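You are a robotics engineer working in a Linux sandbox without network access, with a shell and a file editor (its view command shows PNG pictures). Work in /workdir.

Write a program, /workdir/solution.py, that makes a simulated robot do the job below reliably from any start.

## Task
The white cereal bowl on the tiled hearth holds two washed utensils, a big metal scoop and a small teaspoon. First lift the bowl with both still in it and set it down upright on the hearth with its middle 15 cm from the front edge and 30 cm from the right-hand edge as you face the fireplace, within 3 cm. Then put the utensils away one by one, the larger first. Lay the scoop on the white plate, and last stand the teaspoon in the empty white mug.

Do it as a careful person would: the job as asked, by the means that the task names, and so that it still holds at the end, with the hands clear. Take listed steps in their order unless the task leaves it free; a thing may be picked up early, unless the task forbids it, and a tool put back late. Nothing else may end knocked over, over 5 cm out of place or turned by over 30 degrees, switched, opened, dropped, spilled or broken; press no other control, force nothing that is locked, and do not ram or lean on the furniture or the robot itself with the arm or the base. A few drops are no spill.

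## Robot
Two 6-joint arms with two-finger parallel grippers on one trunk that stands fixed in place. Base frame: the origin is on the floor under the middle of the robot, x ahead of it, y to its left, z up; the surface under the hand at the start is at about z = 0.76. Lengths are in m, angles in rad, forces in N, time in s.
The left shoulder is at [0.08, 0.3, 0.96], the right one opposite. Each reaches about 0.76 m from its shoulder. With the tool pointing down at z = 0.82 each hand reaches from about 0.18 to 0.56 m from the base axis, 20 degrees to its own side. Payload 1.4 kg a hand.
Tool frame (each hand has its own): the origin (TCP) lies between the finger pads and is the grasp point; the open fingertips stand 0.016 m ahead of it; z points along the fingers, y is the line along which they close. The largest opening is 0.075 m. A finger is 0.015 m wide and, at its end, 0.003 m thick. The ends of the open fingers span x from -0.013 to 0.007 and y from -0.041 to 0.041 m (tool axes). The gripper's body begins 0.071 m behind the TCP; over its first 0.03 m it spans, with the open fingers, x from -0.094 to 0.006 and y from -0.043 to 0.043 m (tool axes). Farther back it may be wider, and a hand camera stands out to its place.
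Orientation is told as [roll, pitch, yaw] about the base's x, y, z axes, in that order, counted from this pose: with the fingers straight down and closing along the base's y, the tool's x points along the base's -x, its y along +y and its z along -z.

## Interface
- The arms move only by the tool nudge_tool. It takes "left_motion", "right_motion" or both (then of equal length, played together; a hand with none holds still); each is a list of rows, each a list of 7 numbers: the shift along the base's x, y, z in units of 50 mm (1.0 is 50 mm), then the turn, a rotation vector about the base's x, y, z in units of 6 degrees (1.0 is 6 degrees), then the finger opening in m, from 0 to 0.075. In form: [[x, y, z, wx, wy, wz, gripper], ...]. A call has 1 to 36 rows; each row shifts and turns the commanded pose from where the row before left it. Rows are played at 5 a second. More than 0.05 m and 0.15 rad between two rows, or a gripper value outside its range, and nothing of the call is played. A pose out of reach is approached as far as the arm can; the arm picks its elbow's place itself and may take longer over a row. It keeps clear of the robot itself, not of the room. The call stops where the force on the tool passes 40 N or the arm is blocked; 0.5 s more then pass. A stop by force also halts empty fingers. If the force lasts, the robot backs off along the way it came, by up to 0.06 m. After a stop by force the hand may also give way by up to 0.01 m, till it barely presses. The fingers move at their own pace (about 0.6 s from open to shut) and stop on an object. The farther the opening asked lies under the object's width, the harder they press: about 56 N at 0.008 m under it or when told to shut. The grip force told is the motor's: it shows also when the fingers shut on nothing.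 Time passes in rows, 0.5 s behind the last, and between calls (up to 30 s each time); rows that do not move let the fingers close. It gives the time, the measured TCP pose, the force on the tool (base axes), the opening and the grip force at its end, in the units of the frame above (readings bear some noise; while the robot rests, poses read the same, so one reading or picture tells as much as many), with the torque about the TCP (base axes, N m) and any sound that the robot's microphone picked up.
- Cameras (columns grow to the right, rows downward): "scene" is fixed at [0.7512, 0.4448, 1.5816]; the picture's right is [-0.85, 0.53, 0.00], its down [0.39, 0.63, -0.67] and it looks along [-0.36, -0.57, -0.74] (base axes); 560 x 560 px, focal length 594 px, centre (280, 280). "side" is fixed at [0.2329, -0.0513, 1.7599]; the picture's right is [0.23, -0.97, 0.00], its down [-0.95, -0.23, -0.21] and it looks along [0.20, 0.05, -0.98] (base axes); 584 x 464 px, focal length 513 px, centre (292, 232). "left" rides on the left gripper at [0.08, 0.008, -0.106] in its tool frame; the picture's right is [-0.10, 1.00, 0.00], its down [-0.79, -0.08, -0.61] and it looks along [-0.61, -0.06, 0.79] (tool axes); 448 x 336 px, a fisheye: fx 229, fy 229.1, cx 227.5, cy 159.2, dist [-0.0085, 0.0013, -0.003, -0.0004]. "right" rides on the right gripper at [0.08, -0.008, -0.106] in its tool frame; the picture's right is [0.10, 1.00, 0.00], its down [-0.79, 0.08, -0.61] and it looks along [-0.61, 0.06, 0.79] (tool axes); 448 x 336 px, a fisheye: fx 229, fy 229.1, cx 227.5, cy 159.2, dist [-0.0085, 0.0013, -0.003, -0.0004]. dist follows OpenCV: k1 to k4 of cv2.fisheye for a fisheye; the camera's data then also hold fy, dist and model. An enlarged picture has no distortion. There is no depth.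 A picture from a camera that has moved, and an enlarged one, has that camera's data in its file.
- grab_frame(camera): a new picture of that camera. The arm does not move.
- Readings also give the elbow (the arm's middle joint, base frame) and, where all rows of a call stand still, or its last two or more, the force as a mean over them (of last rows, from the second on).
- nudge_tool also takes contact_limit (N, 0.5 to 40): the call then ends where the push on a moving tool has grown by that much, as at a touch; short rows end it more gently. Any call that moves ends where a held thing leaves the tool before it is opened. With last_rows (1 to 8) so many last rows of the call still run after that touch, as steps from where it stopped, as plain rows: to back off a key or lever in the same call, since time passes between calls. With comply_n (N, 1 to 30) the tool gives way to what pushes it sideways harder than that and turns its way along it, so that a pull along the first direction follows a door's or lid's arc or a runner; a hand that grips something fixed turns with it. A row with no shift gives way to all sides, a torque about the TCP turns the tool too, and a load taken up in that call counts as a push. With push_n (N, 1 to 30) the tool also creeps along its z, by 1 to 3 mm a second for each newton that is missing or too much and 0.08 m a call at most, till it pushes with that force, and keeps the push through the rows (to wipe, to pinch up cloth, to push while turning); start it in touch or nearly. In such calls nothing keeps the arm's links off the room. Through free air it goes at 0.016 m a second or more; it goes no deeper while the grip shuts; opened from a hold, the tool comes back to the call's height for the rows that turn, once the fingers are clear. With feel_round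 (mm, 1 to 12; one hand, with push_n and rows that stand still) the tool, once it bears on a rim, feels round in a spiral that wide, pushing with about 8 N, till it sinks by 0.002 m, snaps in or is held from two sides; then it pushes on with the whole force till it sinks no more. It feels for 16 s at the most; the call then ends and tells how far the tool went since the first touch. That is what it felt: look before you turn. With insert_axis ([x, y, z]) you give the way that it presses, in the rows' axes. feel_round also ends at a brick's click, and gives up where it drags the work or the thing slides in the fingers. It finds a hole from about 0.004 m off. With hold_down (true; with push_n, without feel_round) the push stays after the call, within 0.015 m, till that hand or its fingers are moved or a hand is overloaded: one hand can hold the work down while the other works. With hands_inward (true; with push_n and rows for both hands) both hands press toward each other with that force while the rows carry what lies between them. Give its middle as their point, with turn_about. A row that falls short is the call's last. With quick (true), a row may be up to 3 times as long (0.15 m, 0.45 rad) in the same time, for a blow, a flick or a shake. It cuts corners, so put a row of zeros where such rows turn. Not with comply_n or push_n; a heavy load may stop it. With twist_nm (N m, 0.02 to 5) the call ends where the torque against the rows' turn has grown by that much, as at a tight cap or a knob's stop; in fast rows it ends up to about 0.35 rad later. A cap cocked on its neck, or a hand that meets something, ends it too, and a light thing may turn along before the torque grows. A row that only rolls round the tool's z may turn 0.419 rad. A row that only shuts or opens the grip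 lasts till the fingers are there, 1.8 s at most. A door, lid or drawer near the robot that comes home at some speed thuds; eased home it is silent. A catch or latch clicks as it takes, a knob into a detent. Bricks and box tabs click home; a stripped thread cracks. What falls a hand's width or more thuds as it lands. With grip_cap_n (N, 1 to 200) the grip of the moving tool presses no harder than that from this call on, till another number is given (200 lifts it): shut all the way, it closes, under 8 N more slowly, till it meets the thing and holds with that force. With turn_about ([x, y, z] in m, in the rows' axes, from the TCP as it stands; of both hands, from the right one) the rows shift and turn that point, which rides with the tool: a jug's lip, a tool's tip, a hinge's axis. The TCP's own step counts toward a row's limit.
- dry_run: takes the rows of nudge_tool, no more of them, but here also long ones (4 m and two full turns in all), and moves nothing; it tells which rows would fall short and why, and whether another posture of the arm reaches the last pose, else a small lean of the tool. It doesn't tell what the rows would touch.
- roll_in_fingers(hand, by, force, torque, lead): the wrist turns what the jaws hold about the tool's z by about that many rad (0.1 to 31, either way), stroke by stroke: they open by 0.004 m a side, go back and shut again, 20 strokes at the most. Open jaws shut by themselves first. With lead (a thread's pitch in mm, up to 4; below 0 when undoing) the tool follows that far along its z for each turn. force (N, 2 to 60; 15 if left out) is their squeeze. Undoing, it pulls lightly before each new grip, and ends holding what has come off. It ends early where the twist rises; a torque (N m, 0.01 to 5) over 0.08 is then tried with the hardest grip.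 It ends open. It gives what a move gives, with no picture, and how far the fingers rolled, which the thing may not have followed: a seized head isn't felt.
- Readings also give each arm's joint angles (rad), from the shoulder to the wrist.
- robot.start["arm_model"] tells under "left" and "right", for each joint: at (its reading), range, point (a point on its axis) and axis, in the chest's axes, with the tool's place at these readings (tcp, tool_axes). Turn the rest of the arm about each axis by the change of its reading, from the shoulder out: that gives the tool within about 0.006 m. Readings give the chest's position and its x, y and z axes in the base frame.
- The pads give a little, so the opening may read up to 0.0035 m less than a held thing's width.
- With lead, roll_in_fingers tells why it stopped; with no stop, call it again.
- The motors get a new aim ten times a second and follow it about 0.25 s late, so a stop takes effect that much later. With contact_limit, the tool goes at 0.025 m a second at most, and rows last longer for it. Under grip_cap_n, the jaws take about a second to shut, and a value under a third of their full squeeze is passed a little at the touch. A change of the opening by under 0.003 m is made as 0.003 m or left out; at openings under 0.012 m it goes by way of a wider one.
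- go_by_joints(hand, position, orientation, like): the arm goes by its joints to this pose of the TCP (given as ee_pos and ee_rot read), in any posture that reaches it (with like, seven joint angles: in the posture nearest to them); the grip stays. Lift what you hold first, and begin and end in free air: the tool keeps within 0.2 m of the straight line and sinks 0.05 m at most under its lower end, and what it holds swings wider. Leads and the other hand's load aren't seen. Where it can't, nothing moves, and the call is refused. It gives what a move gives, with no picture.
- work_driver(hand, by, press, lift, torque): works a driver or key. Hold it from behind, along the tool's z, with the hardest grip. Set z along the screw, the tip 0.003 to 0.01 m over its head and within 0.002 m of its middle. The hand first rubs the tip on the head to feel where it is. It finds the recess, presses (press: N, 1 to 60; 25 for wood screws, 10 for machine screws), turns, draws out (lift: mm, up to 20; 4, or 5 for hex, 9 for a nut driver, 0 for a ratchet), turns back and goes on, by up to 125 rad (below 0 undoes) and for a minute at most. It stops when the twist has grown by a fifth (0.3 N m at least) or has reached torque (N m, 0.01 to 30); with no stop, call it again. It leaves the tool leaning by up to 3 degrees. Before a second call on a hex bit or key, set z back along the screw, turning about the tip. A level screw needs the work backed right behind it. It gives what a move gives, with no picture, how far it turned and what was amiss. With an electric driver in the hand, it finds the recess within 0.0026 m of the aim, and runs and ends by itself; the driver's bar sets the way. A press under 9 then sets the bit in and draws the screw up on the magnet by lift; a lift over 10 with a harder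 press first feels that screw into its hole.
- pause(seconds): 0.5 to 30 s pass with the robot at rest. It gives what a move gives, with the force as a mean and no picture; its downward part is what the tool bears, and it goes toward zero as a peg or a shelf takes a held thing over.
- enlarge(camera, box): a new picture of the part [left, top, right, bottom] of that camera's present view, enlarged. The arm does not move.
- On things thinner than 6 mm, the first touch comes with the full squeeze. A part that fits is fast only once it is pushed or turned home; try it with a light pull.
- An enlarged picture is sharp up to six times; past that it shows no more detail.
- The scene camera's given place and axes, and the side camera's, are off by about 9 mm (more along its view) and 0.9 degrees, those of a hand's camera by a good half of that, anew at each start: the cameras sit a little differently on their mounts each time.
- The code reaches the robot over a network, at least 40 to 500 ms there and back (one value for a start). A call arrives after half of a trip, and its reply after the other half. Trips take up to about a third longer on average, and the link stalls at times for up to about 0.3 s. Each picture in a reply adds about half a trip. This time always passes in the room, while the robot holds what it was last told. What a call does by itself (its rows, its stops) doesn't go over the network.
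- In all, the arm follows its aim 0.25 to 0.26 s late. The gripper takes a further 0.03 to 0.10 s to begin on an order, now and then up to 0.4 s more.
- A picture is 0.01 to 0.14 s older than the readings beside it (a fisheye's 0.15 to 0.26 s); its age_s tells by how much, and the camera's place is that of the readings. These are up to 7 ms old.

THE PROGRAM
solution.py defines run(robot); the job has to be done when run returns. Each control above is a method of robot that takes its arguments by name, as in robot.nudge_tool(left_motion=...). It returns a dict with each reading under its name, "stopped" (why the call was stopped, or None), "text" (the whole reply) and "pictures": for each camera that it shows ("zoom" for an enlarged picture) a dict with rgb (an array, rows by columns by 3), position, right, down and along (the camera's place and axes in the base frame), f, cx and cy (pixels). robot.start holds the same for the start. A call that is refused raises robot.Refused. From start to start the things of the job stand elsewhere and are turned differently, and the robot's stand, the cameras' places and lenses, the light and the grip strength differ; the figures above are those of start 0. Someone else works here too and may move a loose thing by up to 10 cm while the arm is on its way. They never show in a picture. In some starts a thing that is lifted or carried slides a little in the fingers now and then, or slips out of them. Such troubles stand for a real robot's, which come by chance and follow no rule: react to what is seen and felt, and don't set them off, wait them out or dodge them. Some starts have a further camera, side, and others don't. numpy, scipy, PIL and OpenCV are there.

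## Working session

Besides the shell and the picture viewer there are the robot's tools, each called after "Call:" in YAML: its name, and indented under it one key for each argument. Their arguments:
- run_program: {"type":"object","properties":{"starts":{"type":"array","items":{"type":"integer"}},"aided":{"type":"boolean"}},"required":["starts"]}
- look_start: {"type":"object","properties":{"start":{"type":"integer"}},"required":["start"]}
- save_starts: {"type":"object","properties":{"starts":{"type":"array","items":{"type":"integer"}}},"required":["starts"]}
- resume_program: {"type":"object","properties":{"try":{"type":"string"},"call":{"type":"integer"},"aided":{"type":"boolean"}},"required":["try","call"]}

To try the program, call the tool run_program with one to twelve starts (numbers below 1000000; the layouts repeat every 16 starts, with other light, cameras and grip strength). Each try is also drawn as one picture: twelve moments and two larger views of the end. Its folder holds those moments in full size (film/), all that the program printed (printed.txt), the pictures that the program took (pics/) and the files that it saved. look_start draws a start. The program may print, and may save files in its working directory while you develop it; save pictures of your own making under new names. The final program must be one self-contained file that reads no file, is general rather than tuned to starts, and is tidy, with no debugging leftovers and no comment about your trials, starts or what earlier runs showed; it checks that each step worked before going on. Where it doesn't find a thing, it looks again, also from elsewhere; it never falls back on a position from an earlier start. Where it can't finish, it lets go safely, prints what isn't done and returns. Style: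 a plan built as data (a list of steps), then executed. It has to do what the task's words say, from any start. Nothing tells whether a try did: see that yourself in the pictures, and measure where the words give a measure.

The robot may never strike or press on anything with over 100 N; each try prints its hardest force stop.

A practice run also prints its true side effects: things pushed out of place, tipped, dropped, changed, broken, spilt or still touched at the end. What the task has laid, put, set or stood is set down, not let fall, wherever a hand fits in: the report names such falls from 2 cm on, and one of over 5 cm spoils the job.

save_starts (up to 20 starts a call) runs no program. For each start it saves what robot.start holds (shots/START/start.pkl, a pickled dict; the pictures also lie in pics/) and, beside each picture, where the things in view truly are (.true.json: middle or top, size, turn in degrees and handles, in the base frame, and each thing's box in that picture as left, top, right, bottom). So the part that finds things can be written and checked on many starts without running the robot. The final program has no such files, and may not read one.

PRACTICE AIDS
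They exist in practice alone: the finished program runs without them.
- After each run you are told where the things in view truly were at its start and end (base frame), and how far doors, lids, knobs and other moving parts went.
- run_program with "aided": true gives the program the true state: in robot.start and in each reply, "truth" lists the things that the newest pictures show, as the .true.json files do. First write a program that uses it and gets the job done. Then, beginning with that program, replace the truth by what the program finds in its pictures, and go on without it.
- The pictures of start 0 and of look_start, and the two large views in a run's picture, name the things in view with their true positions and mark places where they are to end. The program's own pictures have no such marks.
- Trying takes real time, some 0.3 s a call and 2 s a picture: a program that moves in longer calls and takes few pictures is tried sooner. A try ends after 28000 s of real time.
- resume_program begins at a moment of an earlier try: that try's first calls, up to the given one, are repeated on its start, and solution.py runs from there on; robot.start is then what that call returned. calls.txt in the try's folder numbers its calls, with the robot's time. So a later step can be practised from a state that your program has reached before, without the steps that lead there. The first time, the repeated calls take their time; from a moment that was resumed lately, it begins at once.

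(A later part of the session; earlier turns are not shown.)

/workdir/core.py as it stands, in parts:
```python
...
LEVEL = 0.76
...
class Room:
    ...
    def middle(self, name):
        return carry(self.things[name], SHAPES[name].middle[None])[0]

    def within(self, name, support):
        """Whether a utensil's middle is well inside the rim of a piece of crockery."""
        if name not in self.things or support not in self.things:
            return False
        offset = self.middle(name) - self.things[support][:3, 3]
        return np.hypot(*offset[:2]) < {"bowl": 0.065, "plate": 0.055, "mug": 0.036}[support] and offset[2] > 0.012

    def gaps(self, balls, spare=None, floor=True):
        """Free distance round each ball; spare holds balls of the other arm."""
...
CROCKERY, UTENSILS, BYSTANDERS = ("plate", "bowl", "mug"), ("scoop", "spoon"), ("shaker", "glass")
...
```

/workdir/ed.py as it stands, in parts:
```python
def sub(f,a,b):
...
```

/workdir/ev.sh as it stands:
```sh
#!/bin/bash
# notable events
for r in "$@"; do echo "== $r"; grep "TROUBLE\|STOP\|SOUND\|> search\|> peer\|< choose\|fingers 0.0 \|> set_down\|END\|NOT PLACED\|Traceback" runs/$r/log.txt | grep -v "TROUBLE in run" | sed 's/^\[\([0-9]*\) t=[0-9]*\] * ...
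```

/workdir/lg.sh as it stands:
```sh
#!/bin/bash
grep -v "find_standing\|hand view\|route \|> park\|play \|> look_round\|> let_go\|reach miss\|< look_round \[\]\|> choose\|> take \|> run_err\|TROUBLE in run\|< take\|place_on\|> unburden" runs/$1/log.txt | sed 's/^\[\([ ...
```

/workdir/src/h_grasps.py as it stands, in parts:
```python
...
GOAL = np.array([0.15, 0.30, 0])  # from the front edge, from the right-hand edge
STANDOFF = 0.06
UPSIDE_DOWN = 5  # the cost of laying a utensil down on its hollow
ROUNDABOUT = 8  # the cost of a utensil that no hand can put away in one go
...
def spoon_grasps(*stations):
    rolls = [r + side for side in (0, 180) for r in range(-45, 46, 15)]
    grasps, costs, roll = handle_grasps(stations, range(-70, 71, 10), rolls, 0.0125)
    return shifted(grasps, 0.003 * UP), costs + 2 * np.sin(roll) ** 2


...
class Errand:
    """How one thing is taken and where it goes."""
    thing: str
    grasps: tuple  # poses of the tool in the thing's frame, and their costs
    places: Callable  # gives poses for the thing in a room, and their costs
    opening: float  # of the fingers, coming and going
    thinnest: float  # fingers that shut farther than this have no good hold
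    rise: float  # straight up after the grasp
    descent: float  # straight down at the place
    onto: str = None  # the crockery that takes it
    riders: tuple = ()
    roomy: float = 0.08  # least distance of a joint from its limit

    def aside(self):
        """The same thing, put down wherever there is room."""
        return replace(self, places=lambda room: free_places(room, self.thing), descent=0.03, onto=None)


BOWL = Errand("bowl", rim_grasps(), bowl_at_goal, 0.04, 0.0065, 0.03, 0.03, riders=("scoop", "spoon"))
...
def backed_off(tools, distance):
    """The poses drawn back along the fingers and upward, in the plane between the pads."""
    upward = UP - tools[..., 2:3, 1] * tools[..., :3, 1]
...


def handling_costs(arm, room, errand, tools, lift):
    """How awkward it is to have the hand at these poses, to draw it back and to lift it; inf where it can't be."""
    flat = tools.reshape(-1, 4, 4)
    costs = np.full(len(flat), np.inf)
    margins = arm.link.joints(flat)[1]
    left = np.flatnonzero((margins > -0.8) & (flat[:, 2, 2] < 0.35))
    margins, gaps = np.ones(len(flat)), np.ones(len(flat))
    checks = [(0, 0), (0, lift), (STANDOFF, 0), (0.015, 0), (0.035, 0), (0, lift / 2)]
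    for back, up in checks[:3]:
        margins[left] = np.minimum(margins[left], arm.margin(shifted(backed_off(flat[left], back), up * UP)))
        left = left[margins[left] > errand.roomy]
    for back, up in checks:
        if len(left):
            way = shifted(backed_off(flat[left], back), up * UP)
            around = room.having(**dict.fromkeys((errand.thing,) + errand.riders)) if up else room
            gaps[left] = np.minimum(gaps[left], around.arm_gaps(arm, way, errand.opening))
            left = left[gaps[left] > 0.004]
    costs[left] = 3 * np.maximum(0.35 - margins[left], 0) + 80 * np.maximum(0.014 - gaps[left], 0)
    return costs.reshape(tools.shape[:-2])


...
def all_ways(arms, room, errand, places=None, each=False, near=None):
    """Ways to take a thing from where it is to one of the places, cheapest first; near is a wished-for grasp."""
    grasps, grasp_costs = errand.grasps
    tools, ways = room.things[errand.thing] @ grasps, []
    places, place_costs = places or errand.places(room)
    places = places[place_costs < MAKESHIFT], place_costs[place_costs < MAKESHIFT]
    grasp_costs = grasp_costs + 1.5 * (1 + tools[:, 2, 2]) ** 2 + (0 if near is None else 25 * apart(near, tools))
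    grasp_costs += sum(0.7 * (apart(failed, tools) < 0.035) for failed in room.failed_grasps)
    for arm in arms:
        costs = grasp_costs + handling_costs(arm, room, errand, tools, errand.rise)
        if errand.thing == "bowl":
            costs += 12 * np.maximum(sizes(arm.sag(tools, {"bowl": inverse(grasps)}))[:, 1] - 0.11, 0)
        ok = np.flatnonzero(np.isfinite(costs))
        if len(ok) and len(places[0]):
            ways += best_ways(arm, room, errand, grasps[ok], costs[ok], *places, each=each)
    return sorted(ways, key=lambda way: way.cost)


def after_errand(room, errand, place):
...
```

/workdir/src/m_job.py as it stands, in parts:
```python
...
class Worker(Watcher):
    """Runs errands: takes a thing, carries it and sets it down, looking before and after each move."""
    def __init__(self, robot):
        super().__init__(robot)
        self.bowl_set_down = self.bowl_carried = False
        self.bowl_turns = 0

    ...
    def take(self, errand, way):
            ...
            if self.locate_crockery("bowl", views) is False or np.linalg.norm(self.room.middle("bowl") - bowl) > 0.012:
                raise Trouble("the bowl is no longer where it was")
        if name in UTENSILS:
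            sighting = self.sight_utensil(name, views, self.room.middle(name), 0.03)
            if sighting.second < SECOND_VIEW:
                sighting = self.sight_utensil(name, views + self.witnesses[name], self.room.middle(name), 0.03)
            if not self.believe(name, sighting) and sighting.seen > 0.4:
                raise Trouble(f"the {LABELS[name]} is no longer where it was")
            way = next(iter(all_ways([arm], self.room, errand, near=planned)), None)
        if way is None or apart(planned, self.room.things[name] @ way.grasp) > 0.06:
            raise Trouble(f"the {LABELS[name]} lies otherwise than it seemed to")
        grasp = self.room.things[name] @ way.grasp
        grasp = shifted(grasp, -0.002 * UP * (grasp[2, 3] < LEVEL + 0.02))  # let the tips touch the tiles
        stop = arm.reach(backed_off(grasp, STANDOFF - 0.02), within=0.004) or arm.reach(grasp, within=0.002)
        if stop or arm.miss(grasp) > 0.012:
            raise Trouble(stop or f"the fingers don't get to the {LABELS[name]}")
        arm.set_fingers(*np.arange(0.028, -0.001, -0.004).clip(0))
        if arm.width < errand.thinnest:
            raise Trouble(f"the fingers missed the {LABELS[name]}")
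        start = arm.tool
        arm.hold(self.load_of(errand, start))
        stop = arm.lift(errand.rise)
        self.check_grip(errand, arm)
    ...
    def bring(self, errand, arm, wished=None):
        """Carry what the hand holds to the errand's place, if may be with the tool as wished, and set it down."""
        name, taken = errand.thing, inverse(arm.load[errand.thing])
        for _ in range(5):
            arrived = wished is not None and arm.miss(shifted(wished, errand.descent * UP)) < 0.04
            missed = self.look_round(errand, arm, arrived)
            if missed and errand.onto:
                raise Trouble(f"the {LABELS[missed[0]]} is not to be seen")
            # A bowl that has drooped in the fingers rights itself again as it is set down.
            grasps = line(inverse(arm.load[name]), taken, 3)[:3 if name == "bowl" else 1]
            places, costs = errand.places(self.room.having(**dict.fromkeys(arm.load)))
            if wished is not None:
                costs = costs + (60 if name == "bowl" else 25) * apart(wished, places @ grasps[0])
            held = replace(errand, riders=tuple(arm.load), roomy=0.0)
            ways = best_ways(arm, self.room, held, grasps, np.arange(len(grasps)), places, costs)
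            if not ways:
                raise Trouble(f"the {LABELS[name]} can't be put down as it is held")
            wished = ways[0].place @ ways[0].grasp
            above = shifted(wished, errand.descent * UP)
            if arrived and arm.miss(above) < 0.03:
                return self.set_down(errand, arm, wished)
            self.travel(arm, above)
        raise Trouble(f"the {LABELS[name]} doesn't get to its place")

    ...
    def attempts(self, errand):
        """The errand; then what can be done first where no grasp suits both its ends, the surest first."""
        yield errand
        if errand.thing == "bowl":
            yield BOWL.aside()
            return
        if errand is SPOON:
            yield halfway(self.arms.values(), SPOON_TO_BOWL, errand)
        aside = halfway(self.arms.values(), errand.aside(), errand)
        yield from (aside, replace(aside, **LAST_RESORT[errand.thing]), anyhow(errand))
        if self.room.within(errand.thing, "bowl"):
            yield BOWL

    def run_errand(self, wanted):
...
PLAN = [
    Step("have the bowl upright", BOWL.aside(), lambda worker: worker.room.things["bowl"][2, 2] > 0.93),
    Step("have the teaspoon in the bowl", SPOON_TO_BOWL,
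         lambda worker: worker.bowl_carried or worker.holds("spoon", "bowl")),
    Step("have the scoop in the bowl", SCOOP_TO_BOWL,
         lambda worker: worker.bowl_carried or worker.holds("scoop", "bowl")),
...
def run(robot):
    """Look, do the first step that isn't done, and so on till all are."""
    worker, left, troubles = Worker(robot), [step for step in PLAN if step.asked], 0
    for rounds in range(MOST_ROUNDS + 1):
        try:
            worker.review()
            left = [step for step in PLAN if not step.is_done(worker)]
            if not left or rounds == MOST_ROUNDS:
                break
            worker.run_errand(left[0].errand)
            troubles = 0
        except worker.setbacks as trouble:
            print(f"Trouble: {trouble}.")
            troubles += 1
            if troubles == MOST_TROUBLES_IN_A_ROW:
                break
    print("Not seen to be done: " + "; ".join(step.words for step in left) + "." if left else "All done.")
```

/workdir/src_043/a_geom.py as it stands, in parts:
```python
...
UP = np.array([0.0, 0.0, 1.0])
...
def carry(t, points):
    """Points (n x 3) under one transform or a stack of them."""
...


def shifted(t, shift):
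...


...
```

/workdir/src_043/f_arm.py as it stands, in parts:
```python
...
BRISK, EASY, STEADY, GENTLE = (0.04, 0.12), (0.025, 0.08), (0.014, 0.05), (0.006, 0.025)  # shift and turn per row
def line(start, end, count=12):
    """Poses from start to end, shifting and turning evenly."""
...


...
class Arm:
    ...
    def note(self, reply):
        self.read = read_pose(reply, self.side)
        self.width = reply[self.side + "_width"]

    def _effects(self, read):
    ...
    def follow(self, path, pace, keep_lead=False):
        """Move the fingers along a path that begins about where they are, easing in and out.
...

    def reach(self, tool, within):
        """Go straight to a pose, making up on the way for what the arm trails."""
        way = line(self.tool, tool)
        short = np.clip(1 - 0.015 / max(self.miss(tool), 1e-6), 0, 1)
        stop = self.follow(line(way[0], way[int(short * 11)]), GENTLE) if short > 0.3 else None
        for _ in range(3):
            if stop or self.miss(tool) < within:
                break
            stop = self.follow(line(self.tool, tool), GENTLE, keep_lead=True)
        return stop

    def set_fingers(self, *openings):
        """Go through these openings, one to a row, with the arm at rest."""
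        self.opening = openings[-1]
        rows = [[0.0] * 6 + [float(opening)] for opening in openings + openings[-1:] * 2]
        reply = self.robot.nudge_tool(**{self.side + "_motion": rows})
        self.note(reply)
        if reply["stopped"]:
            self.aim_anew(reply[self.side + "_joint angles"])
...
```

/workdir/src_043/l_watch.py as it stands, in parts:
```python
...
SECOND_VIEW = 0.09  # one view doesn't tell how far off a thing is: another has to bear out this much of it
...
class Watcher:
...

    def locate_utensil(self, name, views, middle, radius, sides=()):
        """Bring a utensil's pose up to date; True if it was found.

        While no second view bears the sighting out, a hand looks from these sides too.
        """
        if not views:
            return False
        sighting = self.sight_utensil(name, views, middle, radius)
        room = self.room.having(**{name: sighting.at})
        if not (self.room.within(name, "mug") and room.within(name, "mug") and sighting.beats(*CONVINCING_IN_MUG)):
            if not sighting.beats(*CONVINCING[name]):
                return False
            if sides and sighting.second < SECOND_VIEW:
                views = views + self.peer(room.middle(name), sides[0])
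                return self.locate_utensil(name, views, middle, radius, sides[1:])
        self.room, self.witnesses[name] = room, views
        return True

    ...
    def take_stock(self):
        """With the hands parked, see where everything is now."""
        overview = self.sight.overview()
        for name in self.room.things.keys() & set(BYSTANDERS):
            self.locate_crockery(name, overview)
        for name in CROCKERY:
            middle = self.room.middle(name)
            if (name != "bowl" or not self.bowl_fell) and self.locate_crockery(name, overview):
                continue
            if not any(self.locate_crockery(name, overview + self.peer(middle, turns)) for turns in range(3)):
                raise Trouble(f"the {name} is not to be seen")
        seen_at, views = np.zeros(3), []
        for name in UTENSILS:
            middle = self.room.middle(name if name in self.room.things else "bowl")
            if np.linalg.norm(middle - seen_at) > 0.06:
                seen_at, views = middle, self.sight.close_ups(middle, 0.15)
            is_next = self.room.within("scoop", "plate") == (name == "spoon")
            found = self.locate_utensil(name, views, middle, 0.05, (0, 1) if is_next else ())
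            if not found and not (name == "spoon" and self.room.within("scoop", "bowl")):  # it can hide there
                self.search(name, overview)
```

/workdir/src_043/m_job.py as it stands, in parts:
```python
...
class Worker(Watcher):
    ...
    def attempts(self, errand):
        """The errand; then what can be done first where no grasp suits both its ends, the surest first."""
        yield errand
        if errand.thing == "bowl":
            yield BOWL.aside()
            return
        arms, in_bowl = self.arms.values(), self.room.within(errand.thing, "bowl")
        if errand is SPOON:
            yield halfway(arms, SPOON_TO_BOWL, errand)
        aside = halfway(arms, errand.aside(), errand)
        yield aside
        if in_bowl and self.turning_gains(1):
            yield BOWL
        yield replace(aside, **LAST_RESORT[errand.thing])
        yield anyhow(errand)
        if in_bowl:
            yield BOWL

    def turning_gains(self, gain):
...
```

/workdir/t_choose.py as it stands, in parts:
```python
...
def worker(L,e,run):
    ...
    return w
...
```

```bash
cd /workdir; cat > /tmp/e.py <<'E'
from ed import *
sub('h_grasps.py','''    roomy: float = 0.08  # least distance of a joint from its limit
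''','''    slack: float = 1.0  # room to spare in a plan, so that it outlasts a closer look
''')
sub('h_grasps.py','left = left[margins[left] > errand.roomy]','left = left[margins[left] > 0.08 * errand.slack]')
sub('h_grasps.py','''            left = left[gaps[left] > 0.004]
    costs[left] = 3 * np.maximum(0.35 - margins[left], 0) + 80 * np.maximum(0.014 - gaps[left], 0)
''','''            left = left[gaps[left] > 0.004 * errand.slack]
    costs[left] = 3 * np.maximum(0.35 - margins[left], 0) + np.interp(gaps[left], [0, 0.004, 0.014], [12, 0.8, 0])
''')
sub('h_grasps.py','''    for arm in arms:
        costs = grasp_costs + handling_costs(arm, room, errand, tools, errand.rise)
''','''    if errand.thing == "spoon" and room.middle("spoon")[2] < LEVEL + 0.012:  # the handle's end lies flat on the tiles
        grasp_costs += 70 * np.maximum(-0.035 - carry(grasps, FINGERTIP)[:, 0, 0], 0)
    for arm in arms:
        costs = grasp_costs + handling_costs(arm, room, errand, tools, errand.rise)
''')
sub('h_grasps.py','''STANDOFF = 0.06
''','''STANDOFF, FINGERTIP = 0.06, np.array([[0, 0, 0.0125]])
''')
sub('h_grasps.py','range(-70, 71, 10), rolls, 0.0125)','range(-70, 71, 10), rolls, FINGERTIP[0, 2])')
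sub('m_job.py','all_ways([arm], self.room, errand, near=planned)','all_ways([arm], self.room, replace(errand, slack=0.2), near=planned)')
sub('m_job.py','roomy=0.0','slack=0.0')
sub('m_job.py','''        grasp = shifted(grasp, -0.002 * UP * (grasp[2, 3] < LEVEL + 0.02))  # let the tips touch the tiles
        stop = arm.reach(backed_off(grasp, STANDOFF - 0.02), within=0.004) or arm.reach(grasp, within=0.002)
''','''        on_tiles = grasp[2, 3] < LEVEL + 0.02
        stop = arm.reach(backed_off(grasp, STANDOFF - 0.02), within=0.004)
        stop = stop or (arm.touch_down(grasp) if on_tiles else arm.reach(grasp, within=0.002))
''')
sub('f_arm.py','''    def reach(self, tool, within):
        """Go straight to a pose, making up on the way for what the arm trails."""''','''    def reach(self, tool, within, touch=np.inf):
        """Go straight to a pose, making up for what the arm trails, unless it is borne up by touch newtons."""''')
sub('f_arm.py','''            stop = self.follow(line(self.tool, tool), GENTLE, keep_lead=True)
        return stop
''','''            stop = self.follow(line(self.tool, tool), GENTLE, keep_lead=True)
            if self.borne > touch:
                break
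        return stop

    def touch_down(self, tool):
        """Go to a pose with the fingertips on the tiles, and ease off till they barely press."""
        stop = self.reach(shifted(tool, -0.002 * UP), within=0.002, touch=6)
        return stop or self.borne > 7 and self.follow(line(self.tool, self.tool), GENTLE)
''')
sub('f_arm.py','''        self.width = reply[self.side + "_width"]
''','''        self.width, self.borne = reply[self.side + "_width"], reply[self.side + "_contact_force"][2]
''')
sub('l_watch.py','''    def locate_utensil(self, name, views, middle, radius, sides=()):
        """Bring a utensil's pose up to date; True if it was found.

        While no second view bears the sighting out, a hand looks from these sides too.
        """''','''    def locate_utensil(self, name, views, middle, radius, sides=(), roughly=False):
        """Bring a utensil's pose up to date; True if it was found.

        While no second view bears the sighting out, a hand looks from these sides too. Where it is wanted
        only roughly, that is spared as long as it seems to be in the same piece of crockery as before.
        """''')
sub('l_watch.py','''            if sides and sighting.second < SECOND_VIEW:
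''','''            roughly &= any(self.room.within(name, other) and room.within(name, other) for other in CROCKERY)
            if sides and sighting.second < SECOND_VIEW and not roughly:
''')
sub('l_watch.py','''middle, 0.05, (0, 1) if is_next else ())''','''middle, 0.05, (0, 1), roughly=not is_next)''')
sub('m_job.py','''        yield errand
        if errand.thing == "bowl":
            yield BOWL.aside()
            return
''','''        if errand.thing == "bowl":
            yield from (errand, BOWL.aside())
            return
        in_bowl = self.room.within(errand.thing, "bowl")
        if in_bowl and self.troubles == 3:
            yield BOWL
        yield errand
''')
sub('m_job.py','''        if self.room.within(errand.thing, "bowl"):
            yield BOWL
''','''        if in_bowl:
            yield BOWL
''')
sub('m_job.py','self.bowl_turns = 0','self.bowl_turns = self.troubles = 0')
sub('m_job.py','worker, left, troubles = Worker(robot), [step for step in PLAN if step.asked], 0','worker, left = Worker(robot), [step for step in PLAN if step.asked]')
sub('m_job.py','''            troubles = 0
''','''            worker.troubles = 0
''')
sub('m_job.py','''            troubles += 1
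            if troubles == MOST''','''            worker.troubles += 1
            if worker.troubles == MOST''')
sub('m_job.py','= 20, 5','= 20, 6')
E
python /tmp/e.py; python build.py dbgmix.py; grep -n "roomy" src/*.py *.py | grep -v "^core\|^solution\|^t_"; grep -n "def carry" -A6 src/a_geom.py; sed -n 75,85p dbg.py
```

```text
59:def carry(t, points):
60-    """Points (n x 3) under one transform or a stack of them."""
61-    return points @ np.swapaxes(t[..., :3, :3], -1, -2) + t[..., None, :3, 3]
62-
63-
64-def shifted(t, shift):
65-    return pose(t[..., :3, :3], t[..., :3, 3] + shift)
    _T.log.append(dict(tag='play',n=_T.n,side=self.side,aims=aims,before=before,read=self.read,tool=self.tool,q=r[self.side+'_joint angles'],force=r[self.side+'_contact_force'],load=dict(self.load),bearing=self.bearing,width=self.width,stop=stop,views=[]))
    if self.load or stop: _T.say('play',len(aims),'tool',self.tool[:3,3],'F',np.round(r[self.side+'_contact_force'],1),'w%.4f'%self.width,*(('lag',sizes(step_between(self.read,self.aim))) if 'bowl' in self.load else ()))
    return stop
Arm.play=_logged_play
_reach=Arm.reach
def _lreach(self,tool,*a,**k):
    s=_reach(self,tool,*a,**k); _T.say('reach miss',step_between(tool,self.tool)*np.repeat([1000,1/DEG],3),'F',np.round(_T.last[self.side+'_contact_force'],1)); return s
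Arm.reach=_lreach
_sf=Arm.set_fingers
def _lsf(self,*o):
    _sf(self,*o); _T.say('fingers',o[-1],'w%.4f'%self.width)
```

Call:
run_program:
  starts: [195,179,131,115]
  aided: true

```text
start 195: the program ran to its end; ended at 470 s after 148 calls; force stops 0; side effects: none; picture: runs/045_start195/film.png
truly, at the start (base frame, m): cereal bowl middle [0.744, 0.362, 0.794], turned -45.0 degrees; hearth front strip top [0.173, 0.385, 0.76], turned -45.0 degrees; popcorn scoop middle [0.765, 0.378, 0.841], turned -31.0 degrees; side plate middle [0.518, 0.419, 0.77], turned -45.0 degrees; teaspoon middle [0.745, 0.361, 0.824], turned -45.0 degrees; mug middle [0.491, 0.135, 0.807], turned -167.0 degrees; orange can ring pull middle [0.589, 0.633, 0.888], turned to -0.0 degrees (shut 0.0, open 100.0); orange drink can middle [0.586, 0.631, 0.825], turned -63.0 degrees; popcorn bowl middle [0.303, 0.709, 0.825], turned -45.0 degrees; salt shaker middle [0.829, 0.249, 0.804], turned -45.0 degrees
truly, at the end (base frame, m): cereal bowl middle [0.632, -0.074, 0.794], turned 15.0 degrees; hearth front strip top [0.173, 0.385, 0.76], turned -45.0 degrees; popcorn scoop middle [0.545, 0.425, 0.79], turned 37.0 degrees; side plate middle [0.518, 0.419, 0.77], turned -45.0 degrees; teaspoon middle [0.523, 0.163, 0.834], turned -132.0 degrees; mug middle [0.491, 0.135, 0.807], turned -167.0 degrees; popcorn bowl middle [0.303, 0.709, 0.825], turned -45.0 degrees; orange can ring pull middle [0.589, 0.633, 0.888], turned to -0.0 degrees (shut 0.0, open 100.0); orange drink can middle [0.586, 0.631, 0.825], turned -63.0 degrees; recorder play button middle [0.563, 0.79, 0.842], slid to -0.0 (shut 0.0, open 0.002); recorder rewind button middle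 [0.544, 0.808, 0.842], slid to -0.0 (shut 0.0, open 0.002); recorder fast forward button middle [0.579, 0.773, 0.841], slid to -0.0 (shut 0.0, open 0.002); recorder eject button middle [0.547, 0.836, 0.873], slid to -0.0 (shut 0.0, open 0.002); tracking knob middle [0.502, 0.882, 0.933], turned to -0.0 degrees (shut -90.0, open 90.0); cassette slot flap middle [0.619, 0.795, 0.959], turned to -0.0 degrees (shut 0.0, open 90.0); recorder counter reset button middle [0.639, 0.747, 0.876], slid to -0.0 (shut 0.0, open 0.002)
truly, parts that move: orange can ring pull turns from 0 (shut) to 100 (open) degrees: -0 at the start, -0 to -0 on the way, -0 at the end; sound switch slides from 0 (shut) to 7 (open) mm: 0 at the start, 0 to 0 on the way, 0 at the end; repeat switch slides from 0 (shut) to 7 (open) mm: 0 at the start, 0 to 0 on the way, 0 at the end; key lock switch slides from 0 (shut) to 7 (open) mm: 0 at the start, 0 to 0 on the way, 0 at the end; recorder eject button slides from 0 (shut) to 2 (open) mm: -0 at the start, -0 to -0 on the way, -0 at the end; tracking knob turns from -90 (shut) to 90 (open) degrees: -0 at the start, -0 to -0 on the way, -0 at the end; cassette slot flap turns from 0 (shut) to 90 (open) degrees: -0 at the start, -0 to -0 on the way, -0 at the end; recorder counter reset button slides from 0 (shut) to 2 (open) mm: -0 at the start, -0 to -0 on the way, -0 at the end
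(no side)
All done.

start 179: the program ran to its end; ended at 503 s after 159 calls; force stops 0; side effects: none; picture: runs/045_start179/film.png
truly, at the start (base frame, m): cereal bowl middle [0.744, 0.362, 0.794], turned -45.0 degrees; hearth front strip top [0.173, 0.385, 0.76], turned -45.0 degrees; popcorn scoop middle [0.765, 0.378, 0.841], turned -31.0 degrees; side plate middle [0.518, 0.419, 0.77], turned -45.0 degrees; teaspoon middle [0.745, 0.361, 0.824], turned -45.0 degrees; mug middle [0.491, 0.135, 0.807], turned -167.0 degrees; orange can ring pull middle [0.589, 0.633, 0.888], turned to -0.0 degrees (shut 0.0, open 100.0); orange drink can middle [0.586, 0.631, 0.825], turned -63.0 degrees; popcorn bowl middle [0.303, 0.709, 0.825], turned -45.0 degrees; salt shaker middle [0.829, 0.249, 0.804], turned -45.0 degrees
truly, at the end (base frame, m): cereal bowl middle [0.634, -0.074, 0.794], turned 32.0 degrees; hearth front strip top [0.173, 0.385, 0.76], turned -45.0 degrees; popcorn scoop middle [0.538, 0.436, 0.79], turned 41.0 degrees; side plate middle [0.518, 0.419, 0.77], turned -45.0 degrees; teaspoon middle [0.509, 0.163, 0.831], turned -94.0 degrees; mug middle [0.491, 0.135, 0.807], turned -166.0 degrees; popcorn bowl middle [0.303, 0.709, 0.825], turned -45.0 degrees; orange drink can middle [0.586, 0.631, 0.825], turned -63.0 degrees
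truly, parts that move: orange can ring pull turns from 0 (shut) to 100 (open) degrees: -0 at the start, -0 to -0 on the way, -0 at the end; sound switch slides from 0 (shut) to 7 (open) mm: 0 at the start, 0 to 0 on the way, 0 at the end; repeat switch slides from 0 (shut) to 7 (open) mm: 0 at the start, 0 to 0 on the way, 0 at the end; key lock switch slides from 0 (shut) to 7 (open) mm: 0 at the start, 0 to 0 on the way, 0 at the end; cassette slot flap turns from 0 (shut) to 90 (open) degrees: -0 at the start, -0 to -0 on the way, -0 at the end; recorder record button slides from 0 (shut) to 2 (open) mm: -0 at the start, -0 to -0 on the way, -0 at the end; television power button slides from 0 (shut) to 3 (open) mm: -0 at the start, -0 to -0 on the way, -0 at the end; recorder stop button slides from 0 (shut) to 2 (open) mm: -0 at the start, -0 to -0 on the way, -0 at the end
(no side)
All done.

start 131: the program ran to its end; ended at 425 s after 180 calls; force stops 0; side effects: none; picture: runs/045_start131/film.png
truly, at the start (base frame, m): cereal bowl middle [0.744, 0.362, 0.794], turned -45.0 degrees; hearth front strip top [0.173, 0.385, 0.76], turned -45.0 degrees; popcorn scoop middle [0.765, 0.378, 0.841], turned -31.0 degrees; side plate middle [0.518, 0.419, 0.77], turned -45.0 degrees; teaspoon middle [0.745, 0.361, 0.824], turned -45.0 degrees; mug middle [0.491, 0.135, 0.807], turned -167.0 degrees; orange can ring pull middle [0.589, 0.633, 0.888], turned to -0.0 degrees (shut 0.0, open 100.0); orange drink can middle [0.586, 0.631, 0.825], turned -63.0 degrees; popcorn bowl middle [0.303, 0.709, 0.825], turned -45.0 degrees; salt shaker middle [0.829, 0.249, 0.804], turned -45.0 degrees
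truly, at the end (base frame, m): cereal bowl middle [0.633, -0.071, 0.794], turned -151.0 degrees; hearth front strip top [0.173, 0.385, 0.76], turned -45.0 degrees; popcorn scoop middle [0.532, 0.395, 0.79], turned -73.0 degrees; side plate middle [0.518, 0.419, 0.77], turned -45.0 degrees; teaspoon middle [0.528, 0.155, 0.833], turned -148.0 degrees; mug middle [0.491, 0.135, 0.807], turned -167.0 degrees; popcorn bowl middle [0.303, 0.709, 0.825], turned -45.0 degrees; orange can ring pull middle [0.589, 0.633, 0.888], turned to -0.0 degrees (shut 0.0, open 100.0); orange drink can middle [0.586, 0.631, 0.825], turned -63.0 degrees; tracking knob middle [0.502, 0.882, 0.933], turned to -0.0 degrees (shut -90.0, open 90.0); selector sixth input button middle [0.551, 0.86, 1.016], slid to -0.0 (shut 0.0, open 0.003); selector fifth input button middle [0.54, 0.872, 1.016], slid to -0.0 (shut 0.0, open 0.003); selector fourth input button middle [0.528, 0.884, 1.016], slid to -0.0 (shut 0.0, open 0.003); selector third input button middle [0.516, 0.895, 1.016], slid to -0.0 (shut 0.0, open 0.003); cassette slot flap middle [0.619, 0.795, 0.959], turned to -0.0 degrees (shut 0.0, open 90.0); selector second input button middle [0.505, 0.907, 1.016], slid to -0.0 (shut 0.0, open 0.003)
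truly, parts that move: orange can ring pull turns from 0 (shut) to 100 (open) degrees: -0 at the start, -0 to -0 on the way, -0 at the end; sound switch slides from 0 (shut) to 7 (open) mm: 0 at the start, 0 to 0 on the way, 0 at the end; repeat switch slides from 0 (shut) to 7 (open) mm: 0 at the start, 0 to 0 on the way, 0 at the end; key lock switch slides from 0 (shut) to 7 (open) mm: 0 at the start, 0 to 0 on the way, 0 at the end; selector sixth input button slides from 0 (shut) to 3 (open) mm: -0 at the start, -0 to -0 on the way, -0 at the end; cassette slot flap turns from 0 (shut) to 90 (open) degrees: -0 at the start, -0 to -0 on the way, -0 at the end; selector second input button slides from 0 (shut) to 3 (open) mm: -0 at the start, -0 to -0 on the way, -0 at the end; selector tape button slides from 0 (shut) to 3 (open) mm: -0 at the start, -0 to -0 on the way, -0 at the end
Trouble: the teaspoon lies otherwise than it seemed to.
All done.

start 115: the program ran to its end; ended at 830 s after 278 calls; force stops 0; side effects: none; picture: runs/045_start115/film.png
truly, at the start (base frame, m): cereal bowl middle [0.744, 0.362, 0.794], turned -45.0 degrees; hearth front strip top [0.173, 0.385, 0.76], turned -45.0 degrees; popcorn scoop middle [0.765, 0.378, 0.841], turned -31.0 degrees; side plate middle [0.518, 0.419, 0.77], turned -45.0 degrees; teaspoon middle [0.745, 0.361, 0.824], turned -45.0 degrees; mug middle [0.491, 0.135, 0.807], turned -167.0 degrees; orange can ring pull middle [0.589, 0.633, 0.888], turned to -0.0 degrees (shut 0.0, open 100.0); orange drink can middle [0.586, 0.631, 0.825], turned -63.0 degrees; popcorn bowl middle [0.303, 0.709, 0.825], turned -45.0 degrees; salt shaker middle [0.829, 0.249, 0.804], turned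 -45.0 degrees
truly, at the end (base frame, m): cereal bowl middle [0.626, -0.061, 0.794], turned 176.0 degrees; hearth front strip top [0.173, 0.385, 0.76], turned -45.0 degrees; popcorn scoop middle [0.521, 0.417, 0.793], turned -86.0 degrees; side plate middle [0.518, 0.419, 0.77], turned -45.0 degrees; teaspoon middle [0.486, 0.15, 0.833], turned -30.0 degrees; mug middle [0.491, 0.135, 0.807], turned -167.0 degrees; popcorn bowl middle [0.303, 0.709, 0.825], turned -45.0 degrees; orange can ring pull middle [0.589, 0.633, 0.888], turned to -0.0 degrees (shut 0.0, open 100.0); orange drink can middle [0.586, 0.631, 0.825], turned -63.0 degrees; recorder fast forward button middle [0.579, 0.773, 0.841], slid to -0.0 (shut 0.0, open 0.002); recorder eject button middle [0.547, 0.836, 0.873], slid to -0.0 (shut 0.0, open 0.002); cassette slot flap middle [0.619, 0.795, 0.959], turned to -0.0 degrees (shut 0.0, open 90.0); recorder counter reset button middle [0.639, 0.747, 0.876], slid to -0.0 (shut 0.0, open 0.002)
truly, parts that move: orange can ring pull turns from 0 (shut) to 100 (open) degrees: -0 at the start, -0 to -0 on the way, -0 at the end; sound switch slides from 0 (shut) to 7 (open) mm: 0 at the start, 0 to 0 on the way, 0 at the end; repeat switch slides from 0 (shut) to 7 (open) mm: 0 at the start, 0 to 0 on the way, 0 at the end; key lock switch slides from 0 (shut) to 7 (open) mm: 0 at the start, 0 to 0 on the way, 0 at the end; tracking knob turns from -90 (shut) to 90 (open) degrees: -0 at the start, -0 to -0 on the way, -0 at the end; recorder eject button slides from 0 (shut) to 2 (open) mm: -0 at the start, -0 to -0 on the way, -0 at the end; cassette slot flap turns from 0 (shut) to 90 (open) degrees: -0 at the start, -0 to -0 on the way, -0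 at the end; recorder counter reset button slides from 0 (shut) to 2 (open) mm: -0 at the start, -0 to -0 on the way, -0 at the end
(no side)
Trouble: the bowl is out of the fingers.
Trouble: the bowl doesn't come up with the fingers.
Trouble: the teaspoon lies otherwise than it seemed to.
Trouble: the fingers don't get to the teaspoon.
Trouble: the teaspoon doesn't come up with the fingers.
All done.
```

```bash
cd /workdir; cp -r src src_045; for r in 195 179 131 115; do ./ev.sh 045_start$r | tr ';' '\n' | grep -v "peer  \|None\|PLACED" | cut -c1-80 | tr '\n' ';'; echo; done;  ./lg.sh 045_start115 160 | grep -v "lying scoop\|held scoop\|held bowl\|peer\|take_stock\|2nd0.00\|None" | tail -38;  ./lg.sh 045_start131 160 | grep -B5 -A6 "otherwise"
```

```text
== 045_start195;29 Way(left cost10.91  hd-13;37 w0.0116;46 set_down bowl left ;59 Way(right cost1.44  hd62;67 w0.0102;75 set_down bowl right ;90 Way(left cost1.55  hd45;98 w0.0207;106 set_down scoop left ;119 Way(left cost3.06  hd-135;127 w0.0078;137 set_down spoon left ;148 END pics 58 cpu 140.925127717 MB 398;;
== 045_start179;29 Way(left cost9.94  hd-2;37 w0.0114;46 set_down bowl left ;59 Way(right cost2.52  hd73;67 w0.0106;75 set_down bowl right ;88 Way(left cost1.34  hd45;96 w0.0205;104 set_down scoop left ;119 Way(left cost3.59  hd75;128 w0.0068;146 set_down spoon left ;159 END pics 61 cpu 153.839612094 MB 393;;
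== 045_start131;24 Way(left cost7.98  hd-105;34 w0.0134;47 set_down bowl left ;59 Way(left cost1.79  hd-75;69 w0.0197;82 set_down scoop left ;97 Way(right cost6.14  hd-60;106 w0.0053;119 set_down spoon right ;132 Way(left cost2.60  hd-135;136 ! TROUBLE in take the teaspoon lies otherwise than it seemed to;145 Way(left cost2.40  hd-135;155 w0.0069;167 set_down spoon left ;180 END pics 97 cpu 148.207951848 MB 397;;
== 045_start115;23 Way(left cost5.43  hd-105;30 w0.0134;35 STOP stopped in row 28 (left hand): the held thing left the tool; the commanded pose is now the measured on;36 ! TROUBLE in look_round the bowl is out of the fingers;36 ! TROUBLE in bring the bowl is out of the fingers;48 Way(left cost2.30  hd-120;56 w0.0106;58 ! TROUBLE in take the bowl doesn't come up with the fingers;69 Way(left cost1.94  hd-120;77 w0.0104;85 set_down bowl left ;97 Way(left cost0.89  hd-90;106 w0.0204;114 set_down scoop left ;127 Way(right cost5.86  hd-60;130 ! TROUBLE in take the teaspoon lies otherwise than it seemed to;139 Way(right cost7.11  hd-105;149 w0.0015;163 set_down spoon right ;177 Way(right cost7.04  hd-105;187 w0.0067;195 set_down spoon right ;208 Way(right cost4.67  hd-90;217 ! TROUBLE in take the fingers don't get to the teaspoon;226 Way(left cost4.51  hd-90;236 w0.0000;241 ! TROUBLE in take the teaspoon doesn't come up with the fingers;250 Way(left cost2.52  hd-135;258 w0.0015;268 set_down spoon left ;278 END pics 112 cpu 232.859516139 MB 399;;
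159 #223 held spoon v[64, 63] sc0.24 seen0.59 ag0.72 2nd0.14 (0.651 -0.060 0.862 hd163 dip26 up-0.41) ERR(-0 -1 1) yaw7 
163 #231 held spoon v[67, 66] sc0.41 seen0.87 ag0.77 2nd0.19 (0.646 -0.045 0.876 hd-120 dip28 up0.58) ERR(-2 0 -0) yaw7 
163 > set_down spoon right [ 0.655 -0.012  0.84 ]
169 fingers 0.03 w0.0297
177 #256 lying spoon v[71, 72] sc0.58 seen1.18 ag0.75 2nd0.36 (0.648 -0.039 0.805 hd-131 dip28 up0.87) ERR(-1 -1 -2) yaw1 
177 < choose Way(right cost7.04 grasp[-0.029 -0.005  0.012] place(0.640 -0.036 0.805 hd-105 dip27 up0.89)) 2s
180 #262 lying spoon v[74, 73] sc0.44 seen0.92 ag0.77 2nd0.24 (0.647 -0.041 0.803 hd-130 dip28 up0.87) ERR(-2 -2 -4) yaw2 
187 fingers 0.0 w0.0067
188 > bring spoon right [ 0.636 -0.017  0.829]
191 #271 held spoon v[76, 75] sc0.30 seen0.71 ag0.69 2nd0.15 (0.648 -0.037 0.851 hd-132 dip30 up0.87) ERR(-0 -2 -1) yaw-1 
195 #280 held spoon v[79, 78] sc0.43 seen0.85 ag0.80 2nd0.20 (0.631 -0.035 0.844 hd-106 dip26 up0.90) ERR(-1 -2 -3) yaw0 
195 > set_down spoon right [ 0.637 -0.02   0.825]
200 fingers 0.03 w0.0295
208 #305 lying spoon v[83, 84] sc0.58 seen1.17 ag0.77 2nd0.35 (0.637 -0.033 0.804 hd-106 dip28 up0.89) ERR(-1 -2 -2) yaw-1 
208 < choose Way(right cost4.67 grasp[-0.033 -0.006  0.014] place(0.505 0.152 0.837 hd-90 dip76 up0.21)) 0s
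211 #310 lying spoon v[86, 85] sc0.57 seen1.14 ag0.80 2nd0.34 (0.638 -0.033 0.805 hd-104 dip26 up0.90) ERR(-0 -1 -1) yaw1 
217 ! TROUBLE in take the fingers don't get to the teaspoon
218 fingers 0.03 w0.0295
226 #329 lying spoon v[89, 90] sc0.66 seen1.33 ag0.76 2nd0.40 (0.632 -0.028 0.804 hd-118 dip28 up0.88) ERR(-1 -3 -2) yaw0 
226 < choose Way(left cost4.51 grasp[-0.039 -0.008  0.011] place(0.505 0.146 0.839 hd-90 dip90 up0.00)) 0s
229 #334 lying spoon v[92, 91] sc0.56 seen1.12 ag0.76 2nd0.33 (0.632 -0.027 0.805 hd-118 dip28 up0.88) ERR(-1 -1 -1) yaw0 
236 fingers 0.0 w0.0000
240 #343 lying spoon v[94, 93] sc0.37 seen0.78 ag0.77 2nd0.13 (0.635 -0.028 0.804 hd-125 dip28 up0.88) ERR(-2 -2 -3) yaw-3 
240 #344 held spoon v[94, 93] sc0.03 seen0.50 ag0.70 2nd0.07 (0.599 -0.019 0.889 hd-153 dip-25 up0.33) ERR(-38 6 82) yaw-31 
241 ! TROUBLE in take the teaspoon doesn't come up with the fingers
242 fingers 0.03 w0.0300
250 #358 lying spoon v[97, 98] sc0.58 seen1.19 ag0.75 2nd0.37 (0.637 -0.026 0.806 hd-123 dip28 up0.87) ERR(-0 -1 -2) yaw-1 
250 < choose Way(left cost2.52 grasp[-0.053  0.     0.003] place(0.505 0.146 0.839 hd-135 dip90 up0.00)) 0s
253 #363 lying spoon v[100, 99] sc0.52 seen1.07 ag0.78 2nd0.32 (0.638 -0.027 0.806 hd-122 dip27 up0.88) ERR(1 -2 -1) yaw0 
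258 fingers 0.0 w0.0015
261 #369 lying spoon v[102, 101] sc0.28 seen0.93 ag0.54 2nd0.05 (0.619 -0.042 0.823 hd-119 dip29 up0.70) ERR(-26 -5 -30) yaw-4 3s
261 #370 held spoon v[102, 101] sc0.41 seen0.98 ag0.86 2nd0.28 (0.644 -0.039 0.852 hd-111 dip22 up0.83) ERR(-1 -1 -1) yaw4 
261 > bring spoon left [0.504 0.143 0.892]
264 #372 held spoon v[104, 103] sc0.42 seen0.97 ag0.88 2nd0.28 (0.644 -0.038 0.852 hd-111 dip22 up0.83) ERR(-1 -1 0) yaw4 
268 #382 held spoon v[107, 106] sc0.31 seen0.88 ag0.72 2nd0.23 (0.508 0.144 0.938 hd127 dip89 up-0.01) ERR(-2 -0 -2) yaw12 
268 > set_down spoon left [0.507 0.143 0.9  ]
273 fingers 0.03 w0.0302
278 END pics 112 cpu 232.859516139 MB 399
126 > take_stock
130 #160 lying scoop v[65, 66] sc0.66 seen1.43 ag0.75 2nd0.39 (0.548 0.372 0.788 hd-72 dip-1 up0.97) ERR(0 -0 -3) yaw1 
132 #161 lying spoon v[67, 68] sc0.57 seen1.28 ag0.75 2nd0.36 (0.398 0.052 0.766 hd-59 dip-6 up0.99) ERR(-2 -2 -1) yaw0 
132 < choose Way(left cost2.60 grasp[-0.041  0.     0.014] place(0.515 0.136 0.839 hd-135 dip90 up0.00)) 0s
136 #165 lying spoon v[70, 71, 69] sc0.60 seen1.74 ag0.61 2nd0.33 (0.425 -0.012 0.761 hd-58 dip-4 up0.96) ERR(-1 0 -6) yaw1 4s
136 ! TROUBLE in take the teaspoon lies otherwise than it seemed to
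137 fingers 0.03 w0.0300
139 > take_stock
143 #175 lying scoop v[74, 75] sc0.67 seen1.43 ag0.76 2nd0.40 (0.548 0.372 0.789 hd-72 dip-1 up0.97) ERR(0 -0 -3) yaw1 
145 #176 lying spoon v[76, 77] sc0.61 seen1.31 ag0.78 2nd0.35 (0.426 -0.015 0.767 hd-59 dip-6 up0.99) ERR(-1 -3 -0) yaw0 
145 < choose Way(left cost2.40 grasp[-0.041  0.     0.014] place(0.515 0.136 0.839 hd-135 dip90 up0.00)) 0s
149 #180 lying spoon v[79, 80, 78] sc0.71 seen1.71 ag0.70 2nd0.37 (0.425 -0.015 0.765 hd-59 dip-5 up1.00) ERR(-1 -3 -2) yaw-0 
```

```bash
cd /workdir; cat t_bg.py; OMP_NUM_THREADS=1 python t_bg.py $(ls runs | grep "^03[7-9]\|^04[0345]") 2>&1 | cut -c1-170
```

```text
from dev import *; from core import *; import sys
np.set_printoptions(precision=2,suppress=True,linewidth=200)
for run in sys.argv[1:]:
    try: L=Log(run)
    except Exception: continue
    cur=None; rows=[]
    for e in L.log:
        if e['tag']=='take': cur=None; things=e['things']
        if e['tag']=='play' and 'bowl' in e['load']:
            if cur is None:
                g=inverse(e['load']['bowl']); r=unit(g[:3,3]*[1,1,0]); t=np.cross(UP,r)
                side=np.sign(g[:3,1]@r)
                cur=[e['side'][0],'slant%4.0f'%(np.arcsin(g[:3,2]@t)/DEG),'xz%5.2f'%g[2,0],'yr%+.0f'%side,'h%.0f r%.0f'%(g[2,3]*1e3,np.hypot(*g[:2,3])*1e3)]
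                s=e['load'].get('scoop')
                if s is not None: d=carry(g@s,np.array([[-0.03,0,0]]))[0]; cur.append('scoop r%+.0f t%+.0f'%(d@r*1e3,d@t*1e3))
                rows.append(cur)
            w='%.1f'%(e['width']*1e3)
            if abs(float(w)-(float(cur[-1]) if cur[-1][0].isdigit() else -9))>0.5: cur.append(w)
    for r in rows: print(run[:3]+'_'+run[9:],*r)
037_32 r slant  -2 xz-0.00 yr-1 h55 r72 scoop r-25 t-4 12.2 8.7
037_36 l slant -49 xz-0.72 yr+1 h50 r71 scoop r-17 t-19 10.5
037_36 r slant -19 xz-0.32 yr+1 h53 r72 scoop r-16 t+21 11.2
037_38 r slant -49 xz-0.72 yr+1 h51 r73 scoop r-21 t-13 10.2
037_42 l slant  18 xz-0.32 yr-1 h52 r71 scoop r-22 t-14 11.2
037_42 r slant -19 xz-0.32 yr+1 h53 r71 scoop r-26 t-7 10.9
037_43 l slant  39 xz-0.60 yr-1 h54 r69 scoop r-25 t+1 10.8 2.9
037_51 l slant  59 xz-0.81 yr-1 h54 r68 scoop r-22 t+14 13.5
037_51 r slant -29 xz-0.47 yr+1 h54 r71 scoop r-18 t+17 9.7
037_51 r slant -29 xz-0.46 yr+1 h53 r71 10.3
037_51 r slant -50 xz-0.72 yr+1 h54 r69 10.8
038_100 l slant -39 xz-0.61 yr+1 h52 r73 scoop r-16 t-20 10.1
038_101 r slant  -2 xz-0.00 yr-1 h56 r71 scoop r-25 t+4 12.2
038_102 r slant -50 xz-0.72 yr+1 h53 r70 scoop r-20 t-14 11.8 10.6
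038_103 r slant  18 xz-0.32 yr-1 h52 r73 scoop r-24 t+9 9.5 2.9
038_42 l slant  18 xz-0.32 yr-1 h50 r73 scoop r-23 t-14 11.8
038_58 l slant  28 xz-0.47 yr-1 h52 r72 scoop r-24 t-10 10.3
038_58 r slant  19 xz-0.32 yr-1 h52 r74 scoop r-23 t-10 11.4
039_105 r slant  59 xz-0.81 yr-1 h48 r71 scoop r-15 t+22 12.3 11.5
039_107 l slant  48 xz-0.72 yr-1 h49 r72 scoop r-22 t+11 10.5
039_108 r slant  -8 xz-0.16 yr+1 h55 r72 scoop r-25 t+9 11.3
039_115 l slant  59 xz-0.81 yr-1 h53 r68 scoop r-22 t+14 12.6 4.3
039_115 r slant -51 xz-0.72 yr+1 h56 r69 scoop r-31 t-3 4.8
039_115 r slant -50 xz-0.72 yr+1 h55 r67 scoop r-27 t-10 3.9
039_115 r slant -61 xz-0.82 yr+1 h54 r71 scoop r-17 t-18 0.0
039_115 l slant -49 xz-0.71 yr+1 h48 r72 scoop r-3 t-24 10.4
040_104 l slant  50 xz-0.72 yr-1 h54 r70 scoop r-25 t+3 11.7 10.3
040_106 l slant  28 xz-0.47 yr-1 h51 r72 scoop r-25 t+0 10.3
040_109 r slant  -1 xz 0.00 yr-1 h55 r71 scoop r-26 t+5 12.0
040_110 r slant -38 xz-0.60 yr+1 h49 r74 scoop r-25 t-10 10.9
040_111 r slant -48 xz-0.72 yr+1 h49 r72 scoop r-23 t-13 10.2
040_112 r slant   1 xz-0.00 yr+1 h55 r72 scoop r-23 t+8 12.1
040_113 l slant  38 xz-0.60 yr-1 h48 r69 scoop r-22 t+11 12.1
040_114 r slant  -1 xz-0.00 yr-1 h56 r73 scoop r-26 t+6 12.2
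040_122 l slant  28 xz-0.46 yr-1 h52 r72 scoop r-25 t-6 11.2
040_131 l slant  49 xz-0.72 yr-1 h48 r69 scoop r-25 t+9 12.7
040_131 r slant -28 xz-0.47 yr+1 h53 r71 scoop r-20 t+17 9.9
040_131 r slant -29 xz-0.47 yr+1 h55 r69 scoop r-17 t+25 9.8
040_131 r slant -49 xz-0.71 yr+1 h49 r66 12.6
040_131 r slant  -2 xz 0.00 yr-1 h55 r71 12.0
040_131 r slant  -2 xz 0.00 yr-1 h54 r71 12.5
040_131 r slant   1 xz-0.01 yr+1 h52 r74 11.3
040_131 r slant  -1 xz-0.00 yr-1 h55 r73 11.2 10.4
040_131 r slant  -1 xz-0.00 yr-1 h54 r75 10.2
040_131 r slant   1 xz-0.00 yr+1 h56 r71 11.3
040_131 r slant  -2 xz 0.00 yr-1 h57 r72 11.6
040_131 r slant   1 xz-0.00 yr+1 h56 r71 11.3
043_116 l slant -39 xz-0.61 yr+1 h52 r71 scoop r-17 t-20 10.0
043_116 r slant -28 xz-0.47 yr+1 h53 r73 scoop r-18 t+19 10.8
043_117 r slant  -2 xz 0.00 yr-1 h57 r71 scoop r-25 t+6 11.9
043_138 l slant -28 xz-0.47 yr+1 h50 r74 scoop r-18 t-17 10.6
043_147 l slant  59 xz-0.81 yr-1 h53 r69 scoop r-22 t+14 0.0
043_147 l slant  40 xz-0.60 yr-1 h54 r70 scoop r-33 t-1 11.5 10.4 9.5
043_147 r slant -49 xz-0.71 yr+1 h54 r67 scoop r-30 t+12 12.0
043_147 r slant -59 xz-0.81 yr+1 h52 r68 10.1
043_147 r slant -39 xz-0.60 yr+1 h54 r69 11.5
043_154 l slant  29 xz-0.47 yr-1 h54 r70 scoop r-25 t-5 11.4
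043_163 l slant  48 xz-0.71 yr-1 h50 r71 scoop r-25 t+8 10.1
043_163 r slant -40 xz-0.61 yr+1 h55 r70 scoop r-24 t+17 11.2
043_163 l slant -50 xz-0.72 yr+1 h51 r66 scoop r-18 t+22 12.9
043_163 r slant  29 xz-0.47 yr-1 h51 r74 10.4
043_163 r slant  48 xz-0.71 yr-1 h48 r68 10.6
044_179 l slant  49 xz-0.72 yr-1 h48 r73 scoop r-26 t-8 10.6
044_179 r slant  49 xz-0.72 yr-1 h51 r71 scoop r-21 t-7 10.6
044_195 l slant  59 xz-0.81 yr-1 h50 r70 scoop r-23 t+13 11.6
044_67 l slant  59 xz-0.81 yr-1 h52 r69 scoop r-22 t+14 12.1
044_83 l slant  60 xz-0.81 yr-1 h53 r68 scoop r-22 t+15 12.7 11.2
044_99 l slant  60 xz-0.81 yr-1 h54 r68 scoop r-23 t+15 0.0
044_99 l slant  58 xz-0.81 yr-1 h51 r68 scoop r-22 t+17 10.0 4.1
045_115 l slant  60 xz-0.81 yr-1 h53 r68 scoop r-22 t+14 13.3 0.0
045_115 l slant  29 xz-0.47 yr-1 h54 r71 scoop r-16 t+27 3.4
045_115 l slant -39 xz-0.61 yr+1 h52 r71 scoop r-37 t+9 10.4
045_131 l slant  60 xz-0.81 yr-1 h52 r67 scoop r-23 t+13 13.4
045_179 l slant  50 xz-0.73 yr-1 h54 r69 scoop r-26 t-7 10.3
045_179 r slant  49 xz-0.72 yr-1 h50 r71 scoop r-24 t-8 10.6
045_195 l slant  39 xz-0.61 yr-1 h53 r70 scoop r-22 t-14 11.6
045_195 r slant  38 xz-0.61 yr-1 h50 r72 scoop r-23 t-11 10.2
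```

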